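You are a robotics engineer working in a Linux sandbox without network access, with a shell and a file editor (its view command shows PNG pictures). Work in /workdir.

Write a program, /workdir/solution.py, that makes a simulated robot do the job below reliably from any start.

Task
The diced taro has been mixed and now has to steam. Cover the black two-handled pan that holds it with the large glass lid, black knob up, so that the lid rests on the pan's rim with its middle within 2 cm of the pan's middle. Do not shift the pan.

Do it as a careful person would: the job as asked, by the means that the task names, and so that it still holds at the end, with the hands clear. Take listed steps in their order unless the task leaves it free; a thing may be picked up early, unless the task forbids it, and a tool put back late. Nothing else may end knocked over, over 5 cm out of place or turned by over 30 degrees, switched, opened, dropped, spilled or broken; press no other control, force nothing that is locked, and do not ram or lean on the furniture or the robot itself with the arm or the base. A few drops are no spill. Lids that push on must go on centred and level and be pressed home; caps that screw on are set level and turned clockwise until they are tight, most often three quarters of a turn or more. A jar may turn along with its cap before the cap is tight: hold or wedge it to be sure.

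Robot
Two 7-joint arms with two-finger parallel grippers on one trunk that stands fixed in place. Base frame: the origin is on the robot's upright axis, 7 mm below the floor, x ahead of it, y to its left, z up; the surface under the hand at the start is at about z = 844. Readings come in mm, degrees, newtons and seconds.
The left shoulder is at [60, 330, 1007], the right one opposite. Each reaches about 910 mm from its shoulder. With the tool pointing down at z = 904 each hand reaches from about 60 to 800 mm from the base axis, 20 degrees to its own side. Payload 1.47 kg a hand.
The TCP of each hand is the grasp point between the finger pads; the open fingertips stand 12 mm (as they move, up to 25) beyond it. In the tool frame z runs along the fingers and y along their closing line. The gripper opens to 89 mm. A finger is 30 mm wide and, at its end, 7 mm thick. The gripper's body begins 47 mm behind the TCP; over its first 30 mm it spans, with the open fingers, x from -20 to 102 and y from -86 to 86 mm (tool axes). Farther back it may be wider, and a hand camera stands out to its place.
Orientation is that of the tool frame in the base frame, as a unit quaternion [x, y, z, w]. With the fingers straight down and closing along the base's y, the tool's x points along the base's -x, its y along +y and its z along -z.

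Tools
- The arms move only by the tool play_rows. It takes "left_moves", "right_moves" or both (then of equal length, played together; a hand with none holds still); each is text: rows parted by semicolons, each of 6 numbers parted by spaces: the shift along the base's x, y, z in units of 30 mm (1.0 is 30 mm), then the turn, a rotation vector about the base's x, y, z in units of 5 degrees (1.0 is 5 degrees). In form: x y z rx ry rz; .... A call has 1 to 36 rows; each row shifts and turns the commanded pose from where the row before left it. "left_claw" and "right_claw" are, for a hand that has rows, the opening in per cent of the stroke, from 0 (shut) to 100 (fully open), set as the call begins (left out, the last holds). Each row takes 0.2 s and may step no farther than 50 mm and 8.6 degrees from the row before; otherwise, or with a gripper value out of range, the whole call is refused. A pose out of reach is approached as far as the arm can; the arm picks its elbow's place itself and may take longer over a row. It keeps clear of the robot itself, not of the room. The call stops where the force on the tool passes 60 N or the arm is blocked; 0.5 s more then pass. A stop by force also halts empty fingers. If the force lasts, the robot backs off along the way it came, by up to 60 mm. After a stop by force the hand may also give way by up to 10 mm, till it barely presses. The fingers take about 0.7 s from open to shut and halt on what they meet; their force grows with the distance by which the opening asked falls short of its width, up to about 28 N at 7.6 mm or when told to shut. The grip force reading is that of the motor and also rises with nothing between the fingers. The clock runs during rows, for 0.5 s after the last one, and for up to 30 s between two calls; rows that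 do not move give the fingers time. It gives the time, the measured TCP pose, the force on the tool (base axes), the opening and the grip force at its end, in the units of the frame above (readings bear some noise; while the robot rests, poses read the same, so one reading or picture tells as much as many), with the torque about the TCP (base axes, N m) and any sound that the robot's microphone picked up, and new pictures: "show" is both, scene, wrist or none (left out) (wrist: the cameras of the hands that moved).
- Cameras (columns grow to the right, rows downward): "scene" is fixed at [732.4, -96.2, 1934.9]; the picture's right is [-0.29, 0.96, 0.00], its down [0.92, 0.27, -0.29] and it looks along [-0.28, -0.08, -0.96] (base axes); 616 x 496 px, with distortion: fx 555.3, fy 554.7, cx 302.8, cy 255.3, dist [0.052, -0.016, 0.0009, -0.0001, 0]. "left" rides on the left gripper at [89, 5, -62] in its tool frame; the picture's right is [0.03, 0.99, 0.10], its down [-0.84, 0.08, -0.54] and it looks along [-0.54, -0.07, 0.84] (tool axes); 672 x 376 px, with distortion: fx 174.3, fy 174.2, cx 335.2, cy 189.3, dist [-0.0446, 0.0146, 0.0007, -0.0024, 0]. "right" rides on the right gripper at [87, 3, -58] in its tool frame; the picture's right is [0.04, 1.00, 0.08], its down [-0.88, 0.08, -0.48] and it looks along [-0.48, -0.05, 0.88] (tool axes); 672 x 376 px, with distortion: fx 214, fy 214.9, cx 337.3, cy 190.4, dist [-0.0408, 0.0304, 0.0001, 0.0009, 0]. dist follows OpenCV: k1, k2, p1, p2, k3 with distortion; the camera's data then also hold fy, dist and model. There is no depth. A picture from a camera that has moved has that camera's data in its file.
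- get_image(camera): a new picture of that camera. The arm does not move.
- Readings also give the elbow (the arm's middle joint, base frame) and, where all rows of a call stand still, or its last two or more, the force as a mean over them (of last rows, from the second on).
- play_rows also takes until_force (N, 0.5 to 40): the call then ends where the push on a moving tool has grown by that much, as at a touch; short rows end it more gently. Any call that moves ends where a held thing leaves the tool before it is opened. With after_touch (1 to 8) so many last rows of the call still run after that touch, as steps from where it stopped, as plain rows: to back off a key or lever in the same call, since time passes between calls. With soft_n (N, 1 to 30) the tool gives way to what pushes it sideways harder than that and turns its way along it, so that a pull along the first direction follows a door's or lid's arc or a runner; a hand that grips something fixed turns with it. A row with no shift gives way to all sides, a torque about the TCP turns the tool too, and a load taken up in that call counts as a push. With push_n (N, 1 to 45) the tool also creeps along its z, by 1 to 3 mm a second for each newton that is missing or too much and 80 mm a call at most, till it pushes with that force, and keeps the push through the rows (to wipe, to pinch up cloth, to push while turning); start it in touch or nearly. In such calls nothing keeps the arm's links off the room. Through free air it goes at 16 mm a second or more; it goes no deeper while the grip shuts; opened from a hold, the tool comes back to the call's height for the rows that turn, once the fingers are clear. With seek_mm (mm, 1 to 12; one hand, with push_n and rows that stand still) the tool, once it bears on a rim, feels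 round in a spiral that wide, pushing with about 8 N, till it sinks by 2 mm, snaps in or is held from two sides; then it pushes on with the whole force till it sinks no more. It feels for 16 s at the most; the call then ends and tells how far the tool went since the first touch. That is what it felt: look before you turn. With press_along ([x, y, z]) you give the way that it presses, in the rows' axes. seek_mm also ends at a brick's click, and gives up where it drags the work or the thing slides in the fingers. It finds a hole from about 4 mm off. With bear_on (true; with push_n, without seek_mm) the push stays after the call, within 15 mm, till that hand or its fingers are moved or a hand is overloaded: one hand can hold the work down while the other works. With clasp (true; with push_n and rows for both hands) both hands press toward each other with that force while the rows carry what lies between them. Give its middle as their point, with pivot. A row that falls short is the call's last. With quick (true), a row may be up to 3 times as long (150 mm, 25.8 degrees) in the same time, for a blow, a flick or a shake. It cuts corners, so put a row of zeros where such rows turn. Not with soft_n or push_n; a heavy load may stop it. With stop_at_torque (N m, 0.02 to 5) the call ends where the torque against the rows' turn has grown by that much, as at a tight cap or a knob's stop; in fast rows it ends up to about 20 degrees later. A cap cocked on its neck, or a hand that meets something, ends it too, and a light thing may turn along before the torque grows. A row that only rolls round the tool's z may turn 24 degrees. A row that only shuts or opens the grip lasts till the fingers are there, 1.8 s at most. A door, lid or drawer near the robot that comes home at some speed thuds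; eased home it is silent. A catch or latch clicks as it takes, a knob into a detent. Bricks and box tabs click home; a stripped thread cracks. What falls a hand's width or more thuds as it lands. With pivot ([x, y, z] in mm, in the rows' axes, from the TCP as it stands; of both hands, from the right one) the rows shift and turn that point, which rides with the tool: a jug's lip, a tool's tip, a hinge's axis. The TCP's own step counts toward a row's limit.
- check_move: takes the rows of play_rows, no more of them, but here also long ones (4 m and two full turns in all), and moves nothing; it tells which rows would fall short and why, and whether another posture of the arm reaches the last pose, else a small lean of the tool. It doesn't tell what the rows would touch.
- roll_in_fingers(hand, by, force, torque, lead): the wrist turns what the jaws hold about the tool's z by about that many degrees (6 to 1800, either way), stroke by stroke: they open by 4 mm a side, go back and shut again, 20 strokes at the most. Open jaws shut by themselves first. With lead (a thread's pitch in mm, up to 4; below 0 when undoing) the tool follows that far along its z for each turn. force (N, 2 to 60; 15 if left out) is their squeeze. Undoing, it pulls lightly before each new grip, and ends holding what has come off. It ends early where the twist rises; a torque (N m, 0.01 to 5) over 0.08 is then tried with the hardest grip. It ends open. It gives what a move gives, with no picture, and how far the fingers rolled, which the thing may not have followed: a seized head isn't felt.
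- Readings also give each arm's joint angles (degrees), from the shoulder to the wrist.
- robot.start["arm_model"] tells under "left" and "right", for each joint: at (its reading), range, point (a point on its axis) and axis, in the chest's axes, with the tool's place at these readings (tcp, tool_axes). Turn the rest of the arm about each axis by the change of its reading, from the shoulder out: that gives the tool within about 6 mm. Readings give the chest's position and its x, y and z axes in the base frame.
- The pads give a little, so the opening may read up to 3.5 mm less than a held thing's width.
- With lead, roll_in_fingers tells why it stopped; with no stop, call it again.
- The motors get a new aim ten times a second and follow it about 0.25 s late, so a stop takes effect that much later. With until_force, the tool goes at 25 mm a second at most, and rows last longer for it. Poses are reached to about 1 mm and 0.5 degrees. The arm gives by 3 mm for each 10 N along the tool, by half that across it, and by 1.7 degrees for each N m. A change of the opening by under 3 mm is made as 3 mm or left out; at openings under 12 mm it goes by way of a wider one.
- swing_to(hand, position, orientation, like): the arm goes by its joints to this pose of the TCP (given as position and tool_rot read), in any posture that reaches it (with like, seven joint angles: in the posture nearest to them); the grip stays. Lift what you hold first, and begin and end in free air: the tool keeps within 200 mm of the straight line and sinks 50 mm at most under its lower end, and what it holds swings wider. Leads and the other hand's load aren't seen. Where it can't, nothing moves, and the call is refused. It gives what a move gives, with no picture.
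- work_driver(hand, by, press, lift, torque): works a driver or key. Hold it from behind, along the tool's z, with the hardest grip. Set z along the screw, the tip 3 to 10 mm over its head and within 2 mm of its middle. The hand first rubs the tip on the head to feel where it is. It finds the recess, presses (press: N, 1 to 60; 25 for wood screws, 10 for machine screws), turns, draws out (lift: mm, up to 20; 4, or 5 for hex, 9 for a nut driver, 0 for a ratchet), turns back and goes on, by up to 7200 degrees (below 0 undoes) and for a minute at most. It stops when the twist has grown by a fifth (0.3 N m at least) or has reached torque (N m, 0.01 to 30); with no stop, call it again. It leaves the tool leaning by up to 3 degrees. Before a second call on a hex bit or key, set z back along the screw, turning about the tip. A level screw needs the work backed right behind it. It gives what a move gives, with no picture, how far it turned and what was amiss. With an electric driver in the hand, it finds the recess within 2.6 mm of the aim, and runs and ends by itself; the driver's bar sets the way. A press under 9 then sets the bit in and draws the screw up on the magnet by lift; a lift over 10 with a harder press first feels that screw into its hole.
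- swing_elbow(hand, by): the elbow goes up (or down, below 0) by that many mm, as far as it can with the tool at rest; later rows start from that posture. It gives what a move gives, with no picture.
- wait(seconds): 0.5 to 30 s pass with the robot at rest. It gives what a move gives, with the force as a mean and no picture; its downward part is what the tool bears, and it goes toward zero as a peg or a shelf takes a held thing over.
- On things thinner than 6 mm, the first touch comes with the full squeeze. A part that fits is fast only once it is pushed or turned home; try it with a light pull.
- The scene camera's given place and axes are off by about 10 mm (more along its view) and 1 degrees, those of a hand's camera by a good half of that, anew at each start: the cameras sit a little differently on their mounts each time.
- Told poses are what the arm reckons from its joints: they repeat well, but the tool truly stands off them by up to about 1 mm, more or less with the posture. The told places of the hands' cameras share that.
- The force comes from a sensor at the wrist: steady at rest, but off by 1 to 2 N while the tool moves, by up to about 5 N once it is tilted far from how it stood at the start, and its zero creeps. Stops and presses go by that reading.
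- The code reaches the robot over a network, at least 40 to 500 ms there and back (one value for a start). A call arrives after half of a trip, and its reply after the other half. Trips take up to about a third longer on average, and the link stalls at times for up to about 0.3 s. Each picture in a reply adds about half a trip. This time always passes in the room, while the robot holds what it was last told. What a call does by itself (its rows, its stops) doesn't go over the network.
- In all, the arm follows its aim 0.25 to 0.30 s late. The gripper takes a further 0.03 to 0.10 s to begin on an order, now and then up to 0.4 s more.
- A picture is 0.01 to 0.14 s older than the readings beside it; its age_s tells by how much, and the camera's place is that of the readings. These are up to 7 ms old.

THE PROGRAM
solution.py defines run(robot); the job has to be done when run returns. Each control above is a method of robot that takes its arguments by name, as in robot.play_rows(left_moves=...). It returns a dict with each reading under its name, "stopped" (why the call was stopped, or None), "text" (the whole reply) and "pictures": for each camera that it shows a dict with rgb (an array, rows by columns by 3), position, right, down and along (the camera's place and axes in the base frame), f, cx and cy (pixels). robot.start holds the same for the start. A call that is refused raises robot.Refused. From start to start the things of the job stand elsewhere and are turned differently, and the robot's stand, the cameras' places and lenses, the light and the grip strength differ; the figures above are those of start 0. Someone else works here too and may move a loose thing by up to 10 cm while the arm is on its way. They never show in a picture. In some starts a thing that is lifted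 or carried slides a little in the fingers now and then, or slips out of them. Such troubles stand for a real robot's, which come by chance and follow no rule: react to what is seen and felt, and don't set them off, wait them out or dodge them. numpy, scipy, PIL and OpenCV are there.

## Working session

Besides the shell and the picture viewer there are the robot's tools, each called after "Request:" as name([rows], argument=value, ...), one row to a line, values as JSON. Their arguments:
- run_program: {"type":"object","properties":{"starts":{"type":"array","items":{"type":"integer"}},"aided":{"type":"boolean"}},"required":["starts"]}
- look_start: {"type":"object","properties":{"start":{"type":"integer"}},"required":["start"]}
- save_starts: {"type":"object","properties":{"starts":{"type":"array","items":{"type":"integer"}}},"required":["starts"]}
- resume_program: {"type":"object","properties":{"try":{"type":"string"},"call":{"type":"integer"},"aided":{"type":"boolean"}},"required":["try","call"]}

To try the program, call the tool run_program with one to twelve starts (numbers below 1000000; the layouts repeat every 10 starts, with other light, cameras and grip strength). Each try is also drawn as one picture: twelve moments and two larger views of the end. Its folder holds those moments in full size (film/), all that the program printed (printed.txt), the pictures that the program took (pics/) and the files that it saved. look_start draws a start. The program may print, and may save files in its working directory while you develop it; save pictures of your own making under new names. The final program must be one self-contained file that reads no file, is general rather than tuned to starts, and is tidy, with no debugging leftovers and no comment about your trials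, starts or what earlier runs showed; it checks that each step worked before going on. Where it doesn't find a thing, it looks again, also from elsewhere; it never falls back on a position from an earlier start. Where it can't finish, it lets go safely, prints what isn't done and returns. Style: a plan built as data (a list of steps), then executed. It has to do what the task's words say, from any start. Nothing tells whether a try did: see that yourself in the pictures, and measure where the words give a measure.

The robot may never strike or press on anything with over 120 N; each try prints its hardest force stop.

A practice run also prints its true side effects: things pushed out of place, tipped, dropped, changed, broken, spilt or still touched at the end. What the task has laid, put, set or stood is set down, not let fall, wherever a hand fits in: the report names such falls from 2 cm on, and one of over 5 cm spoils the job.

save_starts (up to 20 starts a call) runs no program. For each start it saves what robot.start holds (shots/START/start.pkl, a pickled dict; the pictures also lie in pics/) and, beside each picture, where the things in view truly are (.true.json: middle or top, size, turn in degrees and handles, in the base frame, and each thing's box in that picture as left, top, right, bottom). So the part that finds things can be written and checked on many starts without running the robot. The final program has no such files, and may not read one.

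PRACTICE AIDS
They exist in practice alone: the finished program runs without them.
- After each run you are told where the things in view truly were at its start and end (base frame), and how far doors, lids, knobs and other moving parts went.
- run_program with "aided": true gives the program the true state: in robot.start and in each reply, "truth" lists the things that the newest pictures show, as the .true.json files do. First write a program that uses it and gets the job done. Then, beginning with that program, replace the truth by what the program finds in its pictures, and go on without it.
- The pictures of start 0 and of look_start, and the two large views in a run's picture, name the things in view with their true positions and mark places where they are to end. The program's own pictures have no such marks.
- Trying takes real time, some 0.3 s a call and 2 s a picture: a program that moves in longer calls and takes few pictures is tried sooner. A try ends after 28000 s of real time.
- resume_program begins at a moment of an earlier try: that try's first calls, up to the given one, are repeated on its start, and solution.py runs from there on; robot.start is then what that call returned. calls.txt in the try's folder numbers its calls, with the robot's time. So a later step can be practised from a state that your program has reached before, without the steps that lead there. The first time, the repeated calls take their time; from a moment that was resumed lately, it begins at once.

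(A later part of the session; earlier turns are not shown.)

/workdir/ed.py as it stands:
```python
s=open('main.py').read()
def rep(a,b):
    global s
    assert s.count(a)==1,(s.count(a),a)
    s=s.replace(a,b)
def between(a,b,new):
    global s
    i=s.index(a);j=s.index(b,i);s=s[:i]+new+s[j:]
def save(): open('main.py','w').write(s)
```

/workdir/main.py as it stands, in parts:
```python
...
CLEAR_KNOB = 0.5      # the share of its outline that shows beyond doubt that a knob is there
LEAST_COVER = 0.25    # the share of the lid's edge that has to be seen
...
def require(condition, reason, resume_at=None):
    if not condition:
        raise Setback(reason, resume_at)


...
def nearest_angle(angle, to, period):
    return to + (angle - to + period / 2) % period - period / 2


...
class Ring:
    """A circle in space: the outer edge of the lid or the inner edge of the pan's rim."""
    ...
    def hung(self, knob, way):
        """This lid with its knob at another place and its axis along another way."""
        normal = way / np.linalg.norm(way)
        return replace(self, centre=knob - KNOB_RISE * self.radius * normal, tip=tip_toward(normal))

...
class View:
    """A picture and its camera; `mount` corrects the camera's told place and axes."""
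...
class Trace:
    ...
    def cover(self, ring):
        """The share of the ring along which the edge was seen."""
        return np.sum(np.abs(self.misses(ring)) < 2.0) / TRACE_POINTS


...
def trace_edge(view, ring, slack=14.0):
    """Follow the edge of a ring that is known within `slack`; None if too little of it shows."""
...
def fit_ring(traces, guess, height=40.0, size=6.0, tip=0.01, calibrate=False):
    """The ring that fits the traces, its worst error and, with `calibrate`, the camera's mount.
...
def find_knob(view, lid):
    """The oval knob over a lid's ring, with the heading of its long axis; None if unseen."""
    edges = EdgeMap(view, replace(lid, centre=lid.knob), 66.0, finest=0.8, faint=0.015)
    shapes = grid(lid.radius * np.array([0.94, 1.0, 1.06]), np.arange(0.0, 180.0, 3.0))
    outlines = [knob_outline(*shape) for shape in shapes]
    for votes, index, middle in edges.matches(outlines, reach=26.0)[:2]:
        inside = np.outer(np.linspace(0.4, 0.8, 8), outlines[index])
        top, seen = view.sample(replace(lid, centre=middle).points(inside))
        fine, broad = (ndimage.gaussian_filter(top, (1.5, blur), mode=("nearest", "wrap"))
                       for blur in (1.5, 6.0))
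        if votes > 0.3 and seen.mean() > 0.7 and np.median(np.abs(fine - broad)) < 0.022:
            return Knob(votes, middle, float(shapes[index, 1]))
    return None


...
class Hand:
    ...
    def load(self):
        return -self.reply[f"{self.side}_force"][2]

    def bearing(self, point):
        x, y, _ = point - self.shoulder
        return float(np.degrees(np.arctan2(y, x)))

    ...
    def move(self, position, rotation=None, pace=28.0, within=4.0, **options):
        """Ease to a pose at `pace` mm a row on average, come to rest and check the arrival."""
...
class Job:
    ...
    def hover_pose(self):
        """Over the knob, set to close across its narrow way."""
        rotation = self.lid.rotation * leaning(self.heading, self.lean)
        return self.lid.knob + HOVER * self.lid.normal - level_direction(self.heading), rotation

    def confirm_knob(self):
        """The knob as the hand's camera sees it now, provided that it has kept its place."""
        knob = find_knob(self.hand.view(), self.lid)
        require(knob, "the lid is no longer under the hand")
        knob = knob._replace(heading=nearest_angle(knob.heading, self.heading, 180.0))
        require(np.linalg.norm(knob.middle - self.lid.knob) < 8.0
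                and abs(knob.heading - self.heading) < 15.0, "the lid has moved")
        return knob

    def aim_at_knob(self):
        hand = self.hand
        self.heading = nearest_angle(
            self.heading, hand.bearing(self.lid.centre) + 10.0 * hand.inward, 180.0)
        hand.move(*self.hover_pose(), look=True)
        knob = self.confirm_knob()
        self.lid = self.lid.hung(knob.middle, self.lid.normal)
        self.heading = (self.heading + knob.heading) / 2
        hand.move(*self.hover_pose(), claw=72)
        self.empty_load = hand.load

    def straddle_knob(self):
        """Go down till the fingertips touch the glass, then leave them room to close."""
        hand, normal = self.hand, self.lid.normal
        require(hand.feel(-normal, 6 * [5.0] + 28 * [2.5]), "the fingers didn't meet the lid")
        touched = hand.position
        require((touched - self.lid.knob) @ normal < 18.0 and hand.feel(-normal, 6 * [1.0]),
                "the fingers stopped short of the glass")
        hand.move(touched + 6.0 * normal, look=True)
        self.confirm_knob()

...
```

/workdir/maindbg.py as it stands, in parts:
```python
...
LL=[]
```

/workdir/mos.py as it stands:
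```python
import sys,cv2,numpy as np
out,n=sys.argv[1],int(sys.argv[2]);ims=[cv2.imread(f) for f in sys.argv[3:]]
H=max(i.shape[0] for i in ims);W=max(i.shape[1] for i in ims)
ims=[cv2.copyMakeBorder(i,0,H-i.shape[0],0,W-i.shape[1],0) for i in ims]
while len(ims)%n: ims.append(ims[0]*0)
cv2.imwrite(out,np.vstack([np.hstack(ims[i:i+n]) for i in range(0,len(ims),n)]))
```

Request:
run_program(starts=[1,3,5,8,4], aided=true)

```text
start 1: the program ran to its end; ended at 198 s after 56 calls; force stops 0; side effects: none; picture: runs/008_start1/film.png
truly, at the start (base frame, mm): glass pan lid middle [366.0, 54.0, 840.0], turned -100.0 degrees; rim of the kadai top [729.0, -179.0, 908.0], turned 163.0 degrees; front left burner knob middle [516.0, 11.0, 824.0], turned to 0.0 degrees (shut 0.0, open 180.0); back left burner knob middle [510.0, -68.0, 824.0], turned to 0.0 degrees (shut 0.0, open 180.0); middle burner knob middle [505.0, -147.0, 824.0], turned to 0.0 degrees (shut 0.0, open 180.0); back right burner knob middle [499.0, -226.0, 824.0], turned to 0.0 degrees (shut 0.0, open 180.0); front right burner knob middle [493.0, -305.0, 824.0], turned to 0.0 degrees (shut 0.0, open 180.0); large burner cap middle [654.0, 93.0, 820.0], turned -93.0 degrees; trivet middle [441.0, 412.0, 817.0], turned -126.0 degrees
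truly, at the end (base frame, mm): glass pan lid middle [733.0, -178.0, 940.0], turned -169.0 degrees; rim of the kadai top [734.0, -179.0, 908.0], turned 159.0 degrees; trivet middle [441.0, 412.0, 817.0], turned -126.0 degrees; dish cloth middle [457.0, 716.0, 821.0], its own corners [[436.0, 744.0, 810.0], [392.0, 682.0, 822.0], [425.0, 622.0, 811.0], [533.0, 719.0, 810.0]], 37% lying open; wooden spatula middle [569.0, -625.0, 817.0], turned -10.0 degrees
truly, parts that move: front left burner knob turns from 0 (shut) to 180 (open) degrees: 0 at the start, 0 to 0.3 on the way, 0.3 at the end; back left burner knob turns from 0 (shut) to 180 (open) degrees: 0 at the start, 0 to 0.1 on the way, 0.1 at the end; middle burner knob turns from 0 (shut) to 180 (open) degrees: 0 at the start, 0 to 0.9 on the way, 0.9 at the end; back right burner knob turns from 0 (shut) to 180 (open) degrees: 0 at the start, 0 to 0 on the way, 0 at the end; front right burner knob turns from 0 (shut) to 180 (open) degrees: 0 at the start, 0 to 0 on the way, 0 at the end; glass hob cover turns from 0 (shut) to 93 (open) degrees: 87.2 at the start, 87.2 to 87.2 on the way, 87.2 at the end; oven door turns from 0 (shut) to 88 (open) degrees: -0 at the start, -0 to -0 on the way, -0 at the end
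Setback in 'aim at the knob': the lid has moved.
Setback in 'carry the lid over the pan': test drop 80 short.
Setback in 'measure the lid': the lid isn't where it was expected.
The lid rests on the rim, 1 mm from the pan's middle.

start 3: the program ran to its end; ended at 120 s after 34 calls; force stops 0; side effects: none; picture: runs/008_start3/film.png
truly, at the start (base frame, mm): glass pan lid middle [306.0, -9.0, 850.0], turned -6.0 degrees; rim of the kadai top [710.0, -62.0, 920.0], turned 17.0 degrees; front left burner knob middle [469.0, 92.0, 833.0], turned to 0.0 degrees (shut 0.0, open 180.0); back left burner knob middle [476.0, 12.0, 833.0], turned to 0.0 degrees (shut 0.0, open 180.0); back right burner knob middle [490.0, -149.0, 833.0], turned to 0.0 degrees (shut 0.0, open 180.0); front right burner knob middle [497.0, -229.0, 833.0], turned to 0.0 degrees (shut 0.0, open 180.0); middle burner knob middle [483.0, -68.0, 833.0], turned to 0.0 degrees (shut 0.0, open 180.0); large burner cap middle [594.0, 195.0, 830.0], turned -85.0 degrees; left pan support middle [707.0, 208.0, 836.0], turned -85.0 degrees
truly, at the end (base frame, mm): glass pan lid middle [709.0, -63.0, 952.0], turned -31.0 degrees; trivet middle [292.0, 487.0, 827.0], turned -43.0 degrees; dish cloth middle [298.0, 791.0, 831.0], its own corners [[273.0, 816.0, 819.0], [239.0, 747.0, 832.0], [281.0, 691.0, 821.0], [374.0, 806.0, 819.0]], 37% lying open; steel serving bowl middle [508.0, 799.0, 855.0], turned -85.0 degrees; steel cup of turmeric middle [603.0, -657.0, 836.0], turned -85.0 degrees
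truly, parts that move: front left burner knob turns from 0 (shut) to 180 (open) degrees: 0 at the start, 0 to 0 on the way, 0 at the end; back left burner knob turns from 0 (shut) to 180 (open) degrees: 0 at the start, 0 to 0 on the way, 0 at the end; back right burner knob turns from 0 (shut) to 180 (open) degrees: 0 at the start, 0 to 0 on the way, 0 at the end; front right burner knob turns from 0 (shut) to 180 (open) degrees: 0 at the start, 0 to 0 on the way, 0 at the end; middle burner knob turns from 0 (shut) to 180 (open) degrees: 0 at the start, 0 to 0 on the way, 0 at the end; glass hob cover turns from 0 (shut) to 93 (open) degrees: 89.3 at the start, 89.3 to 89.3 on the way, 89.3 at the end
Setback in 'lift the lid': the arm stopped in row 5 (left hand): the held thing left the tool; the commanded pose is now the measured one.
The lid rests on the rim, 2 mm from the pan's middle.

start 5: the program ran to its end; ended at 221 s after 73 calls; force stops 0; side effects: none; picture: runs/008_start5/film.png
truly, at the start (base frame, mm): glass pan lid middle [367.0, 3.0, 833.0], turned 59.0 degrees; rim of the kadai top [737.0, -129.0, 901.0], turned -31.0 degrees; back right burner knob middle [521.0, -214.0, 817.0], turned to 0.0 degrees (shut 0.0, open 180.0); middle burner knob middle [520.0, -135.0, 817.0], turned to 0.0 degrees (shut 0.0, open 180.0); front left burner knob middle [516.0, 22.0, 817.0], turned to 0.0 degrees (shut 0.0, open 180.0); front right burner knob middle [523.0, -292.0, 817.0], turned to 0.0 degrees (shut 0.0, open 180.0); back left burner knob middle [518.0, -56.0, 817.0], turned to 0.0 degrees (shut 0.0, open 180.0); large burner cap middle [643.0, 120.0, 813.0], turned -88.0 degrees; trivet middle [365.0, 401.0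, 810.0], turned -118.0 degrees
truly, at the end (base frame, mm): glass pan lid middle [622.0, -20.0, 900.0], turned 27.0 degrees; rim of the kadai top [738.0, -129.0, 901.0], turned -31.0 degrees; trivet middle [365.0, 401.0, 810.0], turned -118.0 degrees; dish cloth middle [391.0, 714.0, 814.0], its own corners [[368.0, 740.0, 803.0], [331.0, 674.0, 815.0], [368.0, 618.0, 804.0], [466.0, 724.0, 803.0]], 37% lying open; steel serving bowl middle [596.0, 709.0, 838.0], turned -89.0 degrees
truly, parts that move: back right burner knob turns from 0 (shut) to 180 (open) degrees: 0 at the start, 0 to 0 on the way, 0 at the end; middle burner knob turns from 0 (shut) to 180 (open) degrees: 0 at the start, 0 to 0 on the way, 0 at the end; front left burner knob turns from 0 (shut) to 180 (open) degrees: 0 at the start, 0 to 1.1 on the way, 1.1 at the end; front right burner knob turns from 0 (shut) to 180 (open) degrees: 0 at the start, 0 to 0 on the way, 0 at the end; back left burner knob turns from 0 (shut) to 180 (open) degrees: 0 at the start, 0 to 0.2 on the way, 0.2 at the end; glass hob cover turns from 0 (shut) to 93 (open) degrees: 86.6 at the start, 86.6 to 86.6 on the way, 86.6 at the end
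Setback in 'carry the lid over the pan': test drop 105 short.
Setback in 'straddle the knob': the lid is no longer under the hand.
Setback in 'straddle the knob': the lid is no longer under the hand.
Setback in 'straddle the knob': the lid is no longer under the hand.
Setback in 'straddle the knob': the lid is no longer under the hand.
Setback in 'straddle the knob': the lid is no longer under the hand.
Not done: straddle the knob, grip the knob, take the lid's weight, lift the lid, carry the lid over the pan, lower the lid onto the rim, let go, check the lid's seat, take the hand away.

start 8: the program ran to its end; ended at 123 s after 38 calls; force stops 0; side effects: none; picture: runs/008_start8/film.png
truly, at the start (base frame, mm): glass pan lid middle [332.0, 50.0, 856.0], turned 69.0 degrees; rim of the kadai top [715.0, -163.0, 925.0], turned 153.0 degrees; middle burner knob middle [493.0, -146.0, 839.0], turned to 0.0 degrees (shut 0.0, open 180.0); back right burner knob middle [490.0, -227.0, 839.0], turned to 0.0 degrees (shut 0.0, open 180.0); back left burner knob middle [496.0, -66.0, 839.0], turned to 0.0 degrees (shut 0.0, open 180.0); front right burner knob middle [487.0, -307.0, 839.0], turned to 0.0 degrees (shut 0.0, open 180.0); front left burner knob middle [499.0, 15.0, 839.0], turned to 0.0 degrees (shut 0.0, open 180.0); trivet middle [344.0, 398.0, 833.0], turned -127.0 degrees; large burner cap middle [634.0, 102.0, 836.0], turned -92.0 degrees; black kadai pan middle [715.0, -163.0, 900.0], turned 153.0 degrees; medium burner cap middle [616.0, -404.0, 836.0], turned -92.0 degrees
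truly, at the end (base frame, mm): glass pan lid middle [721.0, -163.0, 957.0], turned 14.0 degrees; trivet middle [344.0, 398.0, 833.0], turned -127.0 degrees; dish cloth middle [413.0, 730.0, 837.0], its own corners [[391.0, 757.0, 825.0], [349.0, 693.0, 837.0], [384.0, 633.0, 826.0], [490.0, 735.0, 825.0]], 37% lying open; steel cup of turmeric middle [541.0, -745.0, 841.0], turned -92.0 degrees; front right burner knob middle [487.0, -307.0, 839.0], turned to 0.0 degrees (shut 0.0, open 180.0); wooden spatula middle [625.0, -636.0, 832.0], turned -2.0 degrees
truly, parts that move: middle burner knob turns from 0 (shut) to 180 (open) degrees: 0 at the start, 0 to 0 on the way, -0 at the end; back right burner knob turns from 0 (shut) to 180 (open) degrees: 0 at the start, 0 to 0 on the way, 0 at the end; back left burner knob turns from 0 (shut) to 180 (open) degrees: 0 at the start, 0 to 0 on the way, 0 at the end; front right burner knob turns from 0 (shut) to 180 (open) degrees: 0 at the start, 0 to 0 on the way, 0 at the end; front left burner knob turns from 0 (shut) to 180 (open) degrees: 0 at the start, 0 to 0 on the way, 0 at the end; glass hob cover turns from 0 (shut) to 93 (open) degrees: 90.2 at the start, 90.2 to 90.2 on the way, 90.2 at the end
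Setback in 'carry the lid over the pan': test drop 230 short.
The lid rests on the rim, 1 mm from the pan's middle.

start 4: the program ran to its end; ended at 440 s after 116 calls; force stops 0; side effects: support right was pushed out of place; kadai was pushed out of place; picture: runs/008_start4/film.png
truly, at the start (base frame, mm): glass pan lid middle [351.0, -63.0, 861.0], turned -90.0 degrees; rim of the kadai top [760.0, -217.0, 930.0], turned 10.0 degrees; front right burner knob middle [512.0, -337.0, 844.0], turned to 0.0 degrees (shut 0.0, open 180.0); back right burner knob middle [519.0, -257.0, 844.0], turned to 0.0 degrees (shut 0.0, open 180.0); middle burner knob middle [525.0, -178.0, 844.0], turned to 0.0 degrees (shut 0.0, open 180.0); front left burner knob middle [539.0, -18.0, 844.0], turned to 0.0 degrees (shut 0.0, open 180.0); back left burner knob middle [532.0, -98.0, 844.0], turned to 0.0 degrees (shut 0.0, open 180.0); medium burner cap middle [635.0, -439.0, 841.0], turned -95.0 degrees; large burner cap middle [678.0, 62.0, 841.0], turned -95.0 degrees
truly, at the end (base frame, mm): glass pan lid middle [727.0, -437.0, 890.0], turned 165.0 degrees; rim of the kadai top [828.0, -206.0, 928.0], turned 41.0 degrees; trivet middle [405.0, 415.0, 838.0], turned -120.0 degrees; dish cloth middle [489.0, 696.0, 842.0], its own corners [[469.0, 725.0, 830.0], [424.0, 662.0, 843.0], [456.0, 601.0, 831.0], [566.0, 698.0, 830.0]], 37% lying open; front right burner knob middle [512.0, -337.0, 844.0], turned to -0.0 degrees (shut 0.0, open 180.0); wooden spatula middle [596.0, -646.0, 837.0], turned -14.0 degrees; steel cup of turmeric middle [544.0, -775.0, 846.0], turned -95.0 degrees
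truly, parts that move: front right burner knob turns from 0 (shut) to 180 (open) degrees: 0 at the start, 0 to 0 on the way, -0 at the end; back right burner knob turns from 0 (shut) to 180 (open) degrees: 0 at the start, 0 to 0 on the way, 0 at the end; middle burner knob turns from 0 (shut) to 180 (open) degrees: 0 at the start, 0 to 0.1 on the way, 0.1 at the end; front left burner knob turns from 0 (shut) to 180 (open) degrees: 0 at the start, 0 to 0 on the way, 0 at the end; back left burner knob turns from 0 (shut) to 180 (open) degrees: 0 at the start, 0 to 0 on the way, 0 at the end; glass hob cover turns from 0 (shut) to 93 (open) degrees: 93 at the start, 93 to 93 on the way, 93 at the end; oven door turns from 0 (shut) to 88 (open) degrees: -0 at the start, -0 to -0 on the way, -0 at the end
Setback in 'carry the lid over the pan': test drop 80 short.
Setback in 'measure the lid': the lid isn't where it was expected.
Setback in 'lower the lid onto the rim': the lid didn't come to rest on the rim.
Setback in 'measure the pan': the views of the pan don't agree.
Setback in 'measure the pan': the views of the pan don't agree.
Setback in 'measure the pan': the views of the pan don't agree.
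Setback in 'measure the pan': the views of the pan don't agree.
Setback in 'measure the pan': the views of the pan don't agree.
Not done: measure the pan, measure the lid, aim at the knob, straddle the knob, grip the knob, take the lid's weight, lift the lid, carry the lid over the pan, lower the lid onto the rim, let go, check the lid's seat, take the hand away.
```

```bash
cd /workdir && for s in 4 5; do echo == $s; sed -n '/^carry/,$p' runs/008_start$s/notes.txt | grep -v '^move the' | sed -E 's/\.[0-9]([] ,])/\1/g' | head -$([ $s = 4 ] && echo 14 || echo 5); done; python3 - <<'E'
import pickle,cv2
for s,names in((5,['aim at the knob','straddle the knob']),(4,['grip the knob',"take the lid's weight",'lift the lid','carry the lid over the pan'])):
    seen=False;done=set()
    for n,k,r in pickle.load(open(f'/workdir/runs/008_start{s}/log.pkl','rb')):
        if n!='STEP':
            if (r.get('pictures') or {}).get('right'): last=r['pictures']['right']
            continue
        if seen and k in names and k not in done: done.add(k);cv2.imwrite(f'/workdir/pics/q{s}_{names.index(k)}.png',last['rgb'][...,::-1])
        if k.startswith('carry'): seen=True
E
python3 mos.py pics/m18.png 2 pics/q5_?.png pics/q4_?.png
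```

```text
== 4
carry the  t64 lid[349 -63 994 125 0] h93 pan[757 -216 940 119 0] tcp[681, -189, 1043] op53 F-0 ([682, -442, 887], 160, 18)
measure th t88 lid[608 -161 880 125 0] h93 pan[757 -216 940 119 0] tcp[455, -153, 1120] op89 F0 ([682, -442, 887], 160, 18)
find the p t107 lid[688 -431 844 126 0] h93 pan[774 -204 935 120 0] tcp[330, -561, 1173] op89 F0 ([682, -442, 887], 160, 18)
measure th t136 lid[688 -431 844 126 0] h93 pan[778 -215 940 119 0] tcp[712, -222, 1064] op89 F-0 ([682, -442, 887], 160, 18)
measure th t145 lid[687 -439 868 125 17] h165 pan[778 -215 940 119 0] tcp[629, -424, 1055] op89 F-0 ([682, -442, 887], 160, 18)
aim at the t149 lid[686 -439 868 125 17] h-18 pan[778 -215 940 119 0] tcp[653, -452, 977] op64 F0 ([682, -442, 887], 160, 18)
straddle t t158 lid[686 -439 868 125 17] h-18 pan[778 -215 940 119 0] tcp[672, -445, 913] op64 F0 ([683, -442, 887], 160, 18)
grip the k t160 lid[687 -439 868 125 18] h-18 pan[778 -215 940 119 0] tcp[672, -444, 913] op39 F-1 ([683, -442, 887], 160, 18)
take the l t163 lid[687 -440 884 125 18] h-18 pan[778 -215 940 119 0] tcp[672, -444, 928] op39 F5 ([684, -442, 902], 160, 18)
lift the l t167 lid[673 -445 993 125 0] h-18 pan[778 -215 940 119 0] tcp[671, -445, 1041] op39 F5 ([674, -446, 1013], 161, 1)
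carry the  t174 lid[810 -205 996 125 0] h-18 pan[812 -204 940 119 0] tcp[807, -206, 1043] op39 F5 ([811, -205, 1015], -171, 1)
lower the  t194 lid[820 -205 995 125 0] h-18 pan[821 -204 940 119 0] tcp[818, -206, 1043] op39 F5 ([822, -205, 1014], -171, 0)
find the p t229 lid[730 -444 848 126 0] h-18 pan[816 -194 935 120 0] tcp[330, -561, 1172] op88 F-0 ([727, -437, 890], 165, 4)
measure th t258 lid[730 -444 848 126 0] h-18 pan[829 -204 931 120 0] tcp[739, -214, 1054] op88 F-0 ([727, -437, 890], 165, 4)
== 5
carry the  t63 lid[366 2 960 123 0] h60 pan[734 -129 905 116 0] tcp[634, -93, 1014] op54 F-1 ([620, -22, 900], 27, 30)
measure th t90 lid[626 -30 877 123 29] h27 pan[734 -129 905 116 0] tcp[572, -73, 1020] op89 F-0 ([620, -22, 900], 27, 30)
aim at the t95 lid[628 -30 878 123 29] h26 pan[734 -129 905 116 0] tcp[586, 6, 976] op64 F-0 ([620, -22, 900], 27, 30)
straddle t t104 lid[628 -30 878 123 29] h26 pan[734 -129 905 116 0] tcp[608, -13, 924] op64 F0 ([621, -22, 900], 27, 30)
measure th t117 lid[626 -30 877 123 29] h27 pan[734 -129 905 116 0] tcp[578, -54, 1026] op89 F-1 ([621, -22, 900], 27, 30)
```

View /workdir/pics/m18.png

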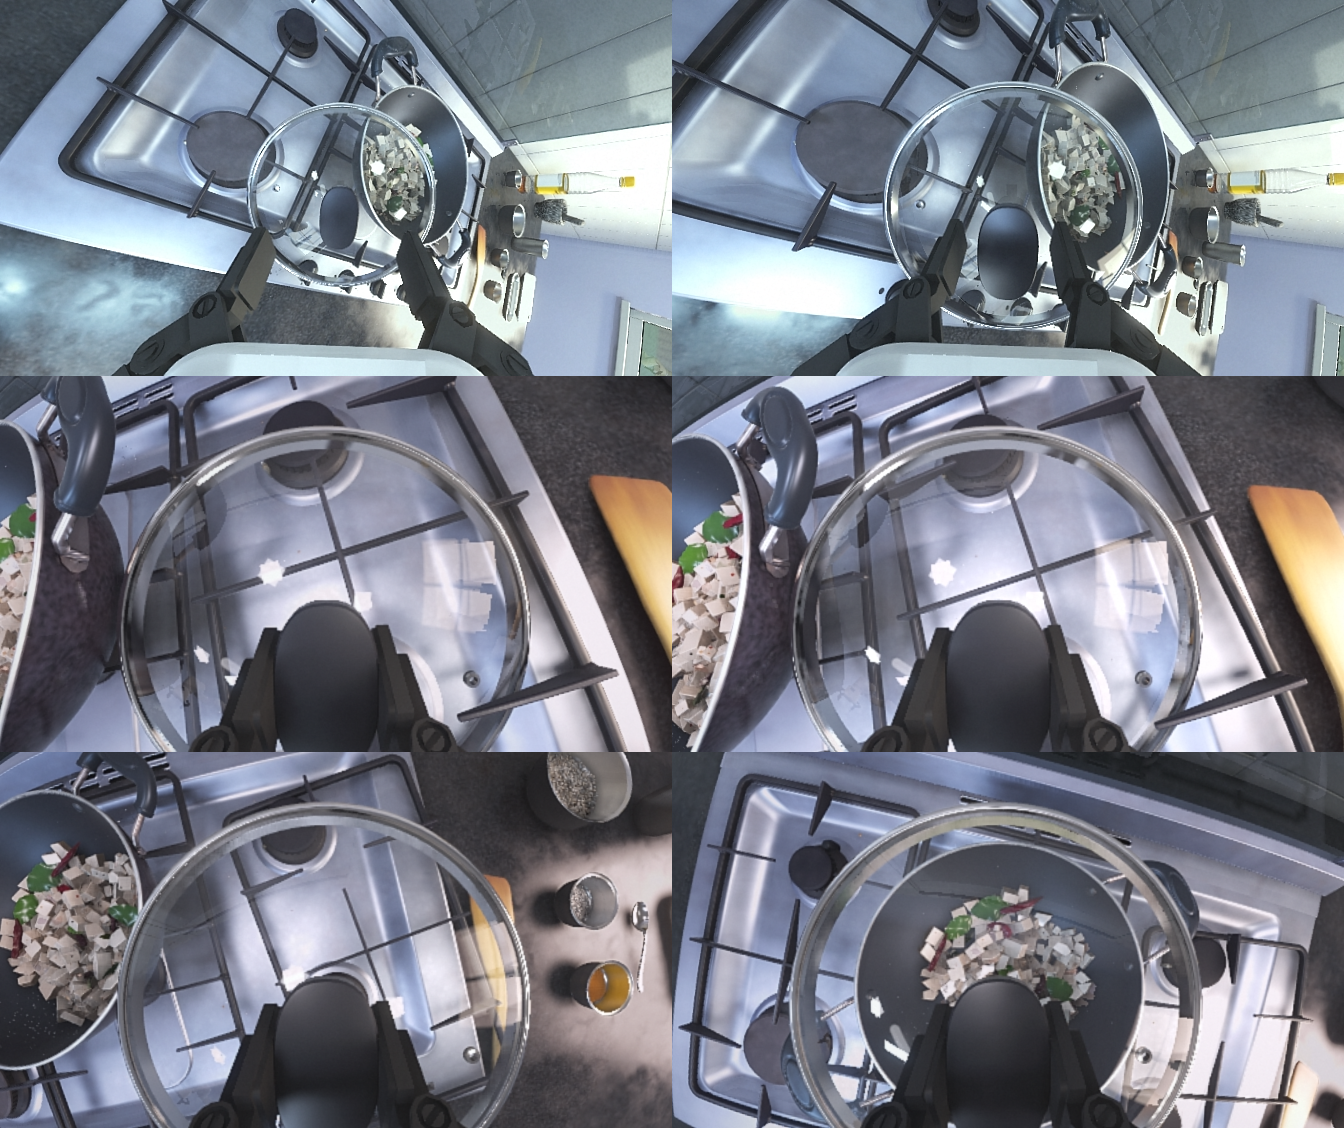

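```bash
cd /workdir && sed 's/^        if votes > 0.3 and seen.mean/        LL.append((round(votes,2),round(float(np.median(np.abs(fine - broad))),3)))\n&/' main.py > maindbg.py && echo "LL=[]" >> maindbg.py && cat > t14.py <<'E'
import glob,pickle,sys
from maindbg import *
for f in sys.argv[1:]:
    o=[]
    for n,k,r in pickle.load(open(f,'rb')):
        if n!='STEP':
            p=(r.get('pictures') or {});last=p.get('right') or p.get('left') or last;continue
        if k[:3] in('aim','str','che'): LL.clear();find_knob(View(last,r['mount']),Ring(**r['lid']));o.append(k[0]+('%.2f/%.3f'%LL[0] if LL else '-'))
    print(f[5:-8],*o[:6])
E
python3 t14.py runs/00[578]*/log.pkl
```

```text
005_start20 a0.78/0.005 s0.80/0.010 a0.76/0.006 s0.81/0.010 c0.77/0.008
005_start22 a0.84/0.005 s0.79/0.010 c0.76/0.006
005_start24 a0.70/0.007 s0.66/0.012 a0.68/0.008 s0.70/0.011 c0.75/0.008
005_start25 a0.71/0.010 s0.79/0.011 c0.83/0.010
005_start27 a0.64/0.012 s0.50/0.014 c0.77/0.008
005_start28 a0.76/0.008 s0.79/0.013 c0.72/0.006
007_start0 a0.66/0.006 s0.75/0.011 a0.71/0.007 s0.75/0.011 a0.59/0.009 s0.79/0.016
007_start1 a0.38/0.023 a0.77/0.010 s0.84/0.011
007_start2 a0.66/0.006 s0.64/0.008 a0.87/0.020 s0.87/0.020 a0.77/0.018 s0.82/0.019
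007_start6 a0.65/0.011 s0.78/0.012 a0.88/0.008 s0.85/0.013 c0.73/0.013 a0.54/0.008
007_start7 a0.65/0.009 s0.76/0.014 a0.60/0.009 s0.64/0.014 c0.78/0.007
008_start1 a0.32/0.014 a0.75/0.011 s0.83/0.011 a0.86/0.010 s0.85/0.006 c0.89/0.007
008_start3 a0.68/0.004 s0.74/0.008 a0.73/0.004 s0.75/0.009 c0.77/0.004
008_start4 a0.53/0.006 s0.43/0.009 a0.73/0.005 s0.62/0.011
008_start5 a0.53/0.006 s0.67/0.006 a0.81/0.007 s0.80/0.027 a0.81/0.011 s0.77/0.027
008_start8 a0.74/0.009 s0.48/0.013 a0.80/0.007 s0.66/0.008 c0.87/0.009
```

```bash
cd /workdir && python3 - <<'E'
exec(open('ed.py').read())
rep('''        if votes > 0.3 and seen.mean() > 0.7 and np.median(np.abs(fine - broad)) < 0.022:
''','''        smooth = np.median(np.abs(fine - broad)) < 0.022
        if votes > (0.3 if smooth else 0.55) and seen.mean() > 0.7:
''')
between('    def confirm_knob(','    def straddle_knob(','''    def confirm_lid(self):
        """The lid and its heading as seen now, by knob or edge, if it has kept its place."""
        view = self.hand.view()
        knob = find_knob(view, self.lid)
        if knob and knob.votes > CLEAR_KNOB:
            lid = self.lid.hung(knob.middle, self.lid.normal)
            heading = nearest_angle(knob.heading, self.heading, 180.0)
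        else:
            trace = trace_edge(view, self.lid)
            lid, heading = trace and fit_ring([trace], self.lid, size=0.01).ring, self.heading
            require(lid and trace.cover(lid) > LEAST_COVER, "the lid is no longer under the hand")
        require(np.linalg.norm(lid.centre - self.lid.centre) < 8.0
                and abs(heading - self.heading) < 15.0, "the lid has moved")
        return lid, heading

    def aim_at_knob(self):
        hand = self.hand
        self.heading = nearest_angle(
            self.heading, hand.bearing(self.lid.centre) + 10.0 * hand.inward, 180.0)
        hand.move(*self.hover_pose(), look=True)
        self.lid, heading = self.confirm_lid()
        self.heading = (self.heading + heading) / 2
        hand.move(*self.hover_pose(), claw=72)
        self.empty_load = hand.load

''')
rep('        self.confirm_knob()\n','        self.confirm_lid()\n')
save()
E
cat > t15.py <<'E'
# the edge fallback of confirm_lid on every aim/straddle picture
import glob,pickle,sys
from main import *
for f in sys.argv[1:]:
    o=[]
    for n,k,r in pickle.load(open(f,'rb')):
        if n!='STEP':
            p=(r.get('pictures') or {});last=p.get('right') or p.get('left') or last;continue
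        if k[:3] in('aim','str') and len(o)<4:
            l=Ring(**r['lid']);t=trace_edge(View(last,r['mount']),l);g=t and fit_ring([t],l,size=.01).ring;o.append(k[0]+('%.2f/%.1f'%(t.cover(g),np.linalg.norm(g.centre-l.centre)) if t else '-'))
    print(f[5:-8],*o)
E
python3 t15.py runs/00[578]*/log.pkl; cat main.py wrap.py > solution.py
```

```text
005_start20 a0.78/0.0 s0.64/0.3 a0.79/0.0 s0.65/0.4
005_start22 a0.83/0.0 s0.69/0.6
005_start24 a0.83/0.0 s0.76/0.7 a0.84/0.1 s0.79/0.6
005_start25 a0.84/0.0 s0.82/0.5
005_start27 a0.63/0.0 s0.65/0.3
005_start28 a0.81/0.0 s0.67/0.3
007_start0 a0.85/0.1 s0.67/0.7 a0.84/0.6 s0.67/0.4
007_start1 a- a0.84/1.8 s0.84/1.8
007_start2 a0.79/2.4 s0.66/2.5 a0.67/2.5 s0.67/2.5
007_start6 a0.79/0.5 s0.69/0.1 a0.79/2.0 s0.64/3.1
007_start7 a0.87/0.5 s0.87/1.4 a0.71/8.0 s0.65/10.3
008_start1 a- a0.79/2.5 s0.79/2.2 a0.68/3.1
008_start3 a0.86/0.8 s0.68/0.8 a0.86/0.8 s0.68/1.2
008_start4 a0.86/1.1 s0.68/1.9 a0.59/1.7 s0.62/2.7
008_start5 a0.70/1.1 s0.90/0.8 a0.74/2.0 s0.81/2.3
008_start8 a0.76/0.4 s0.54/0.6 a0.54/3.4 s0.45/3.1
```

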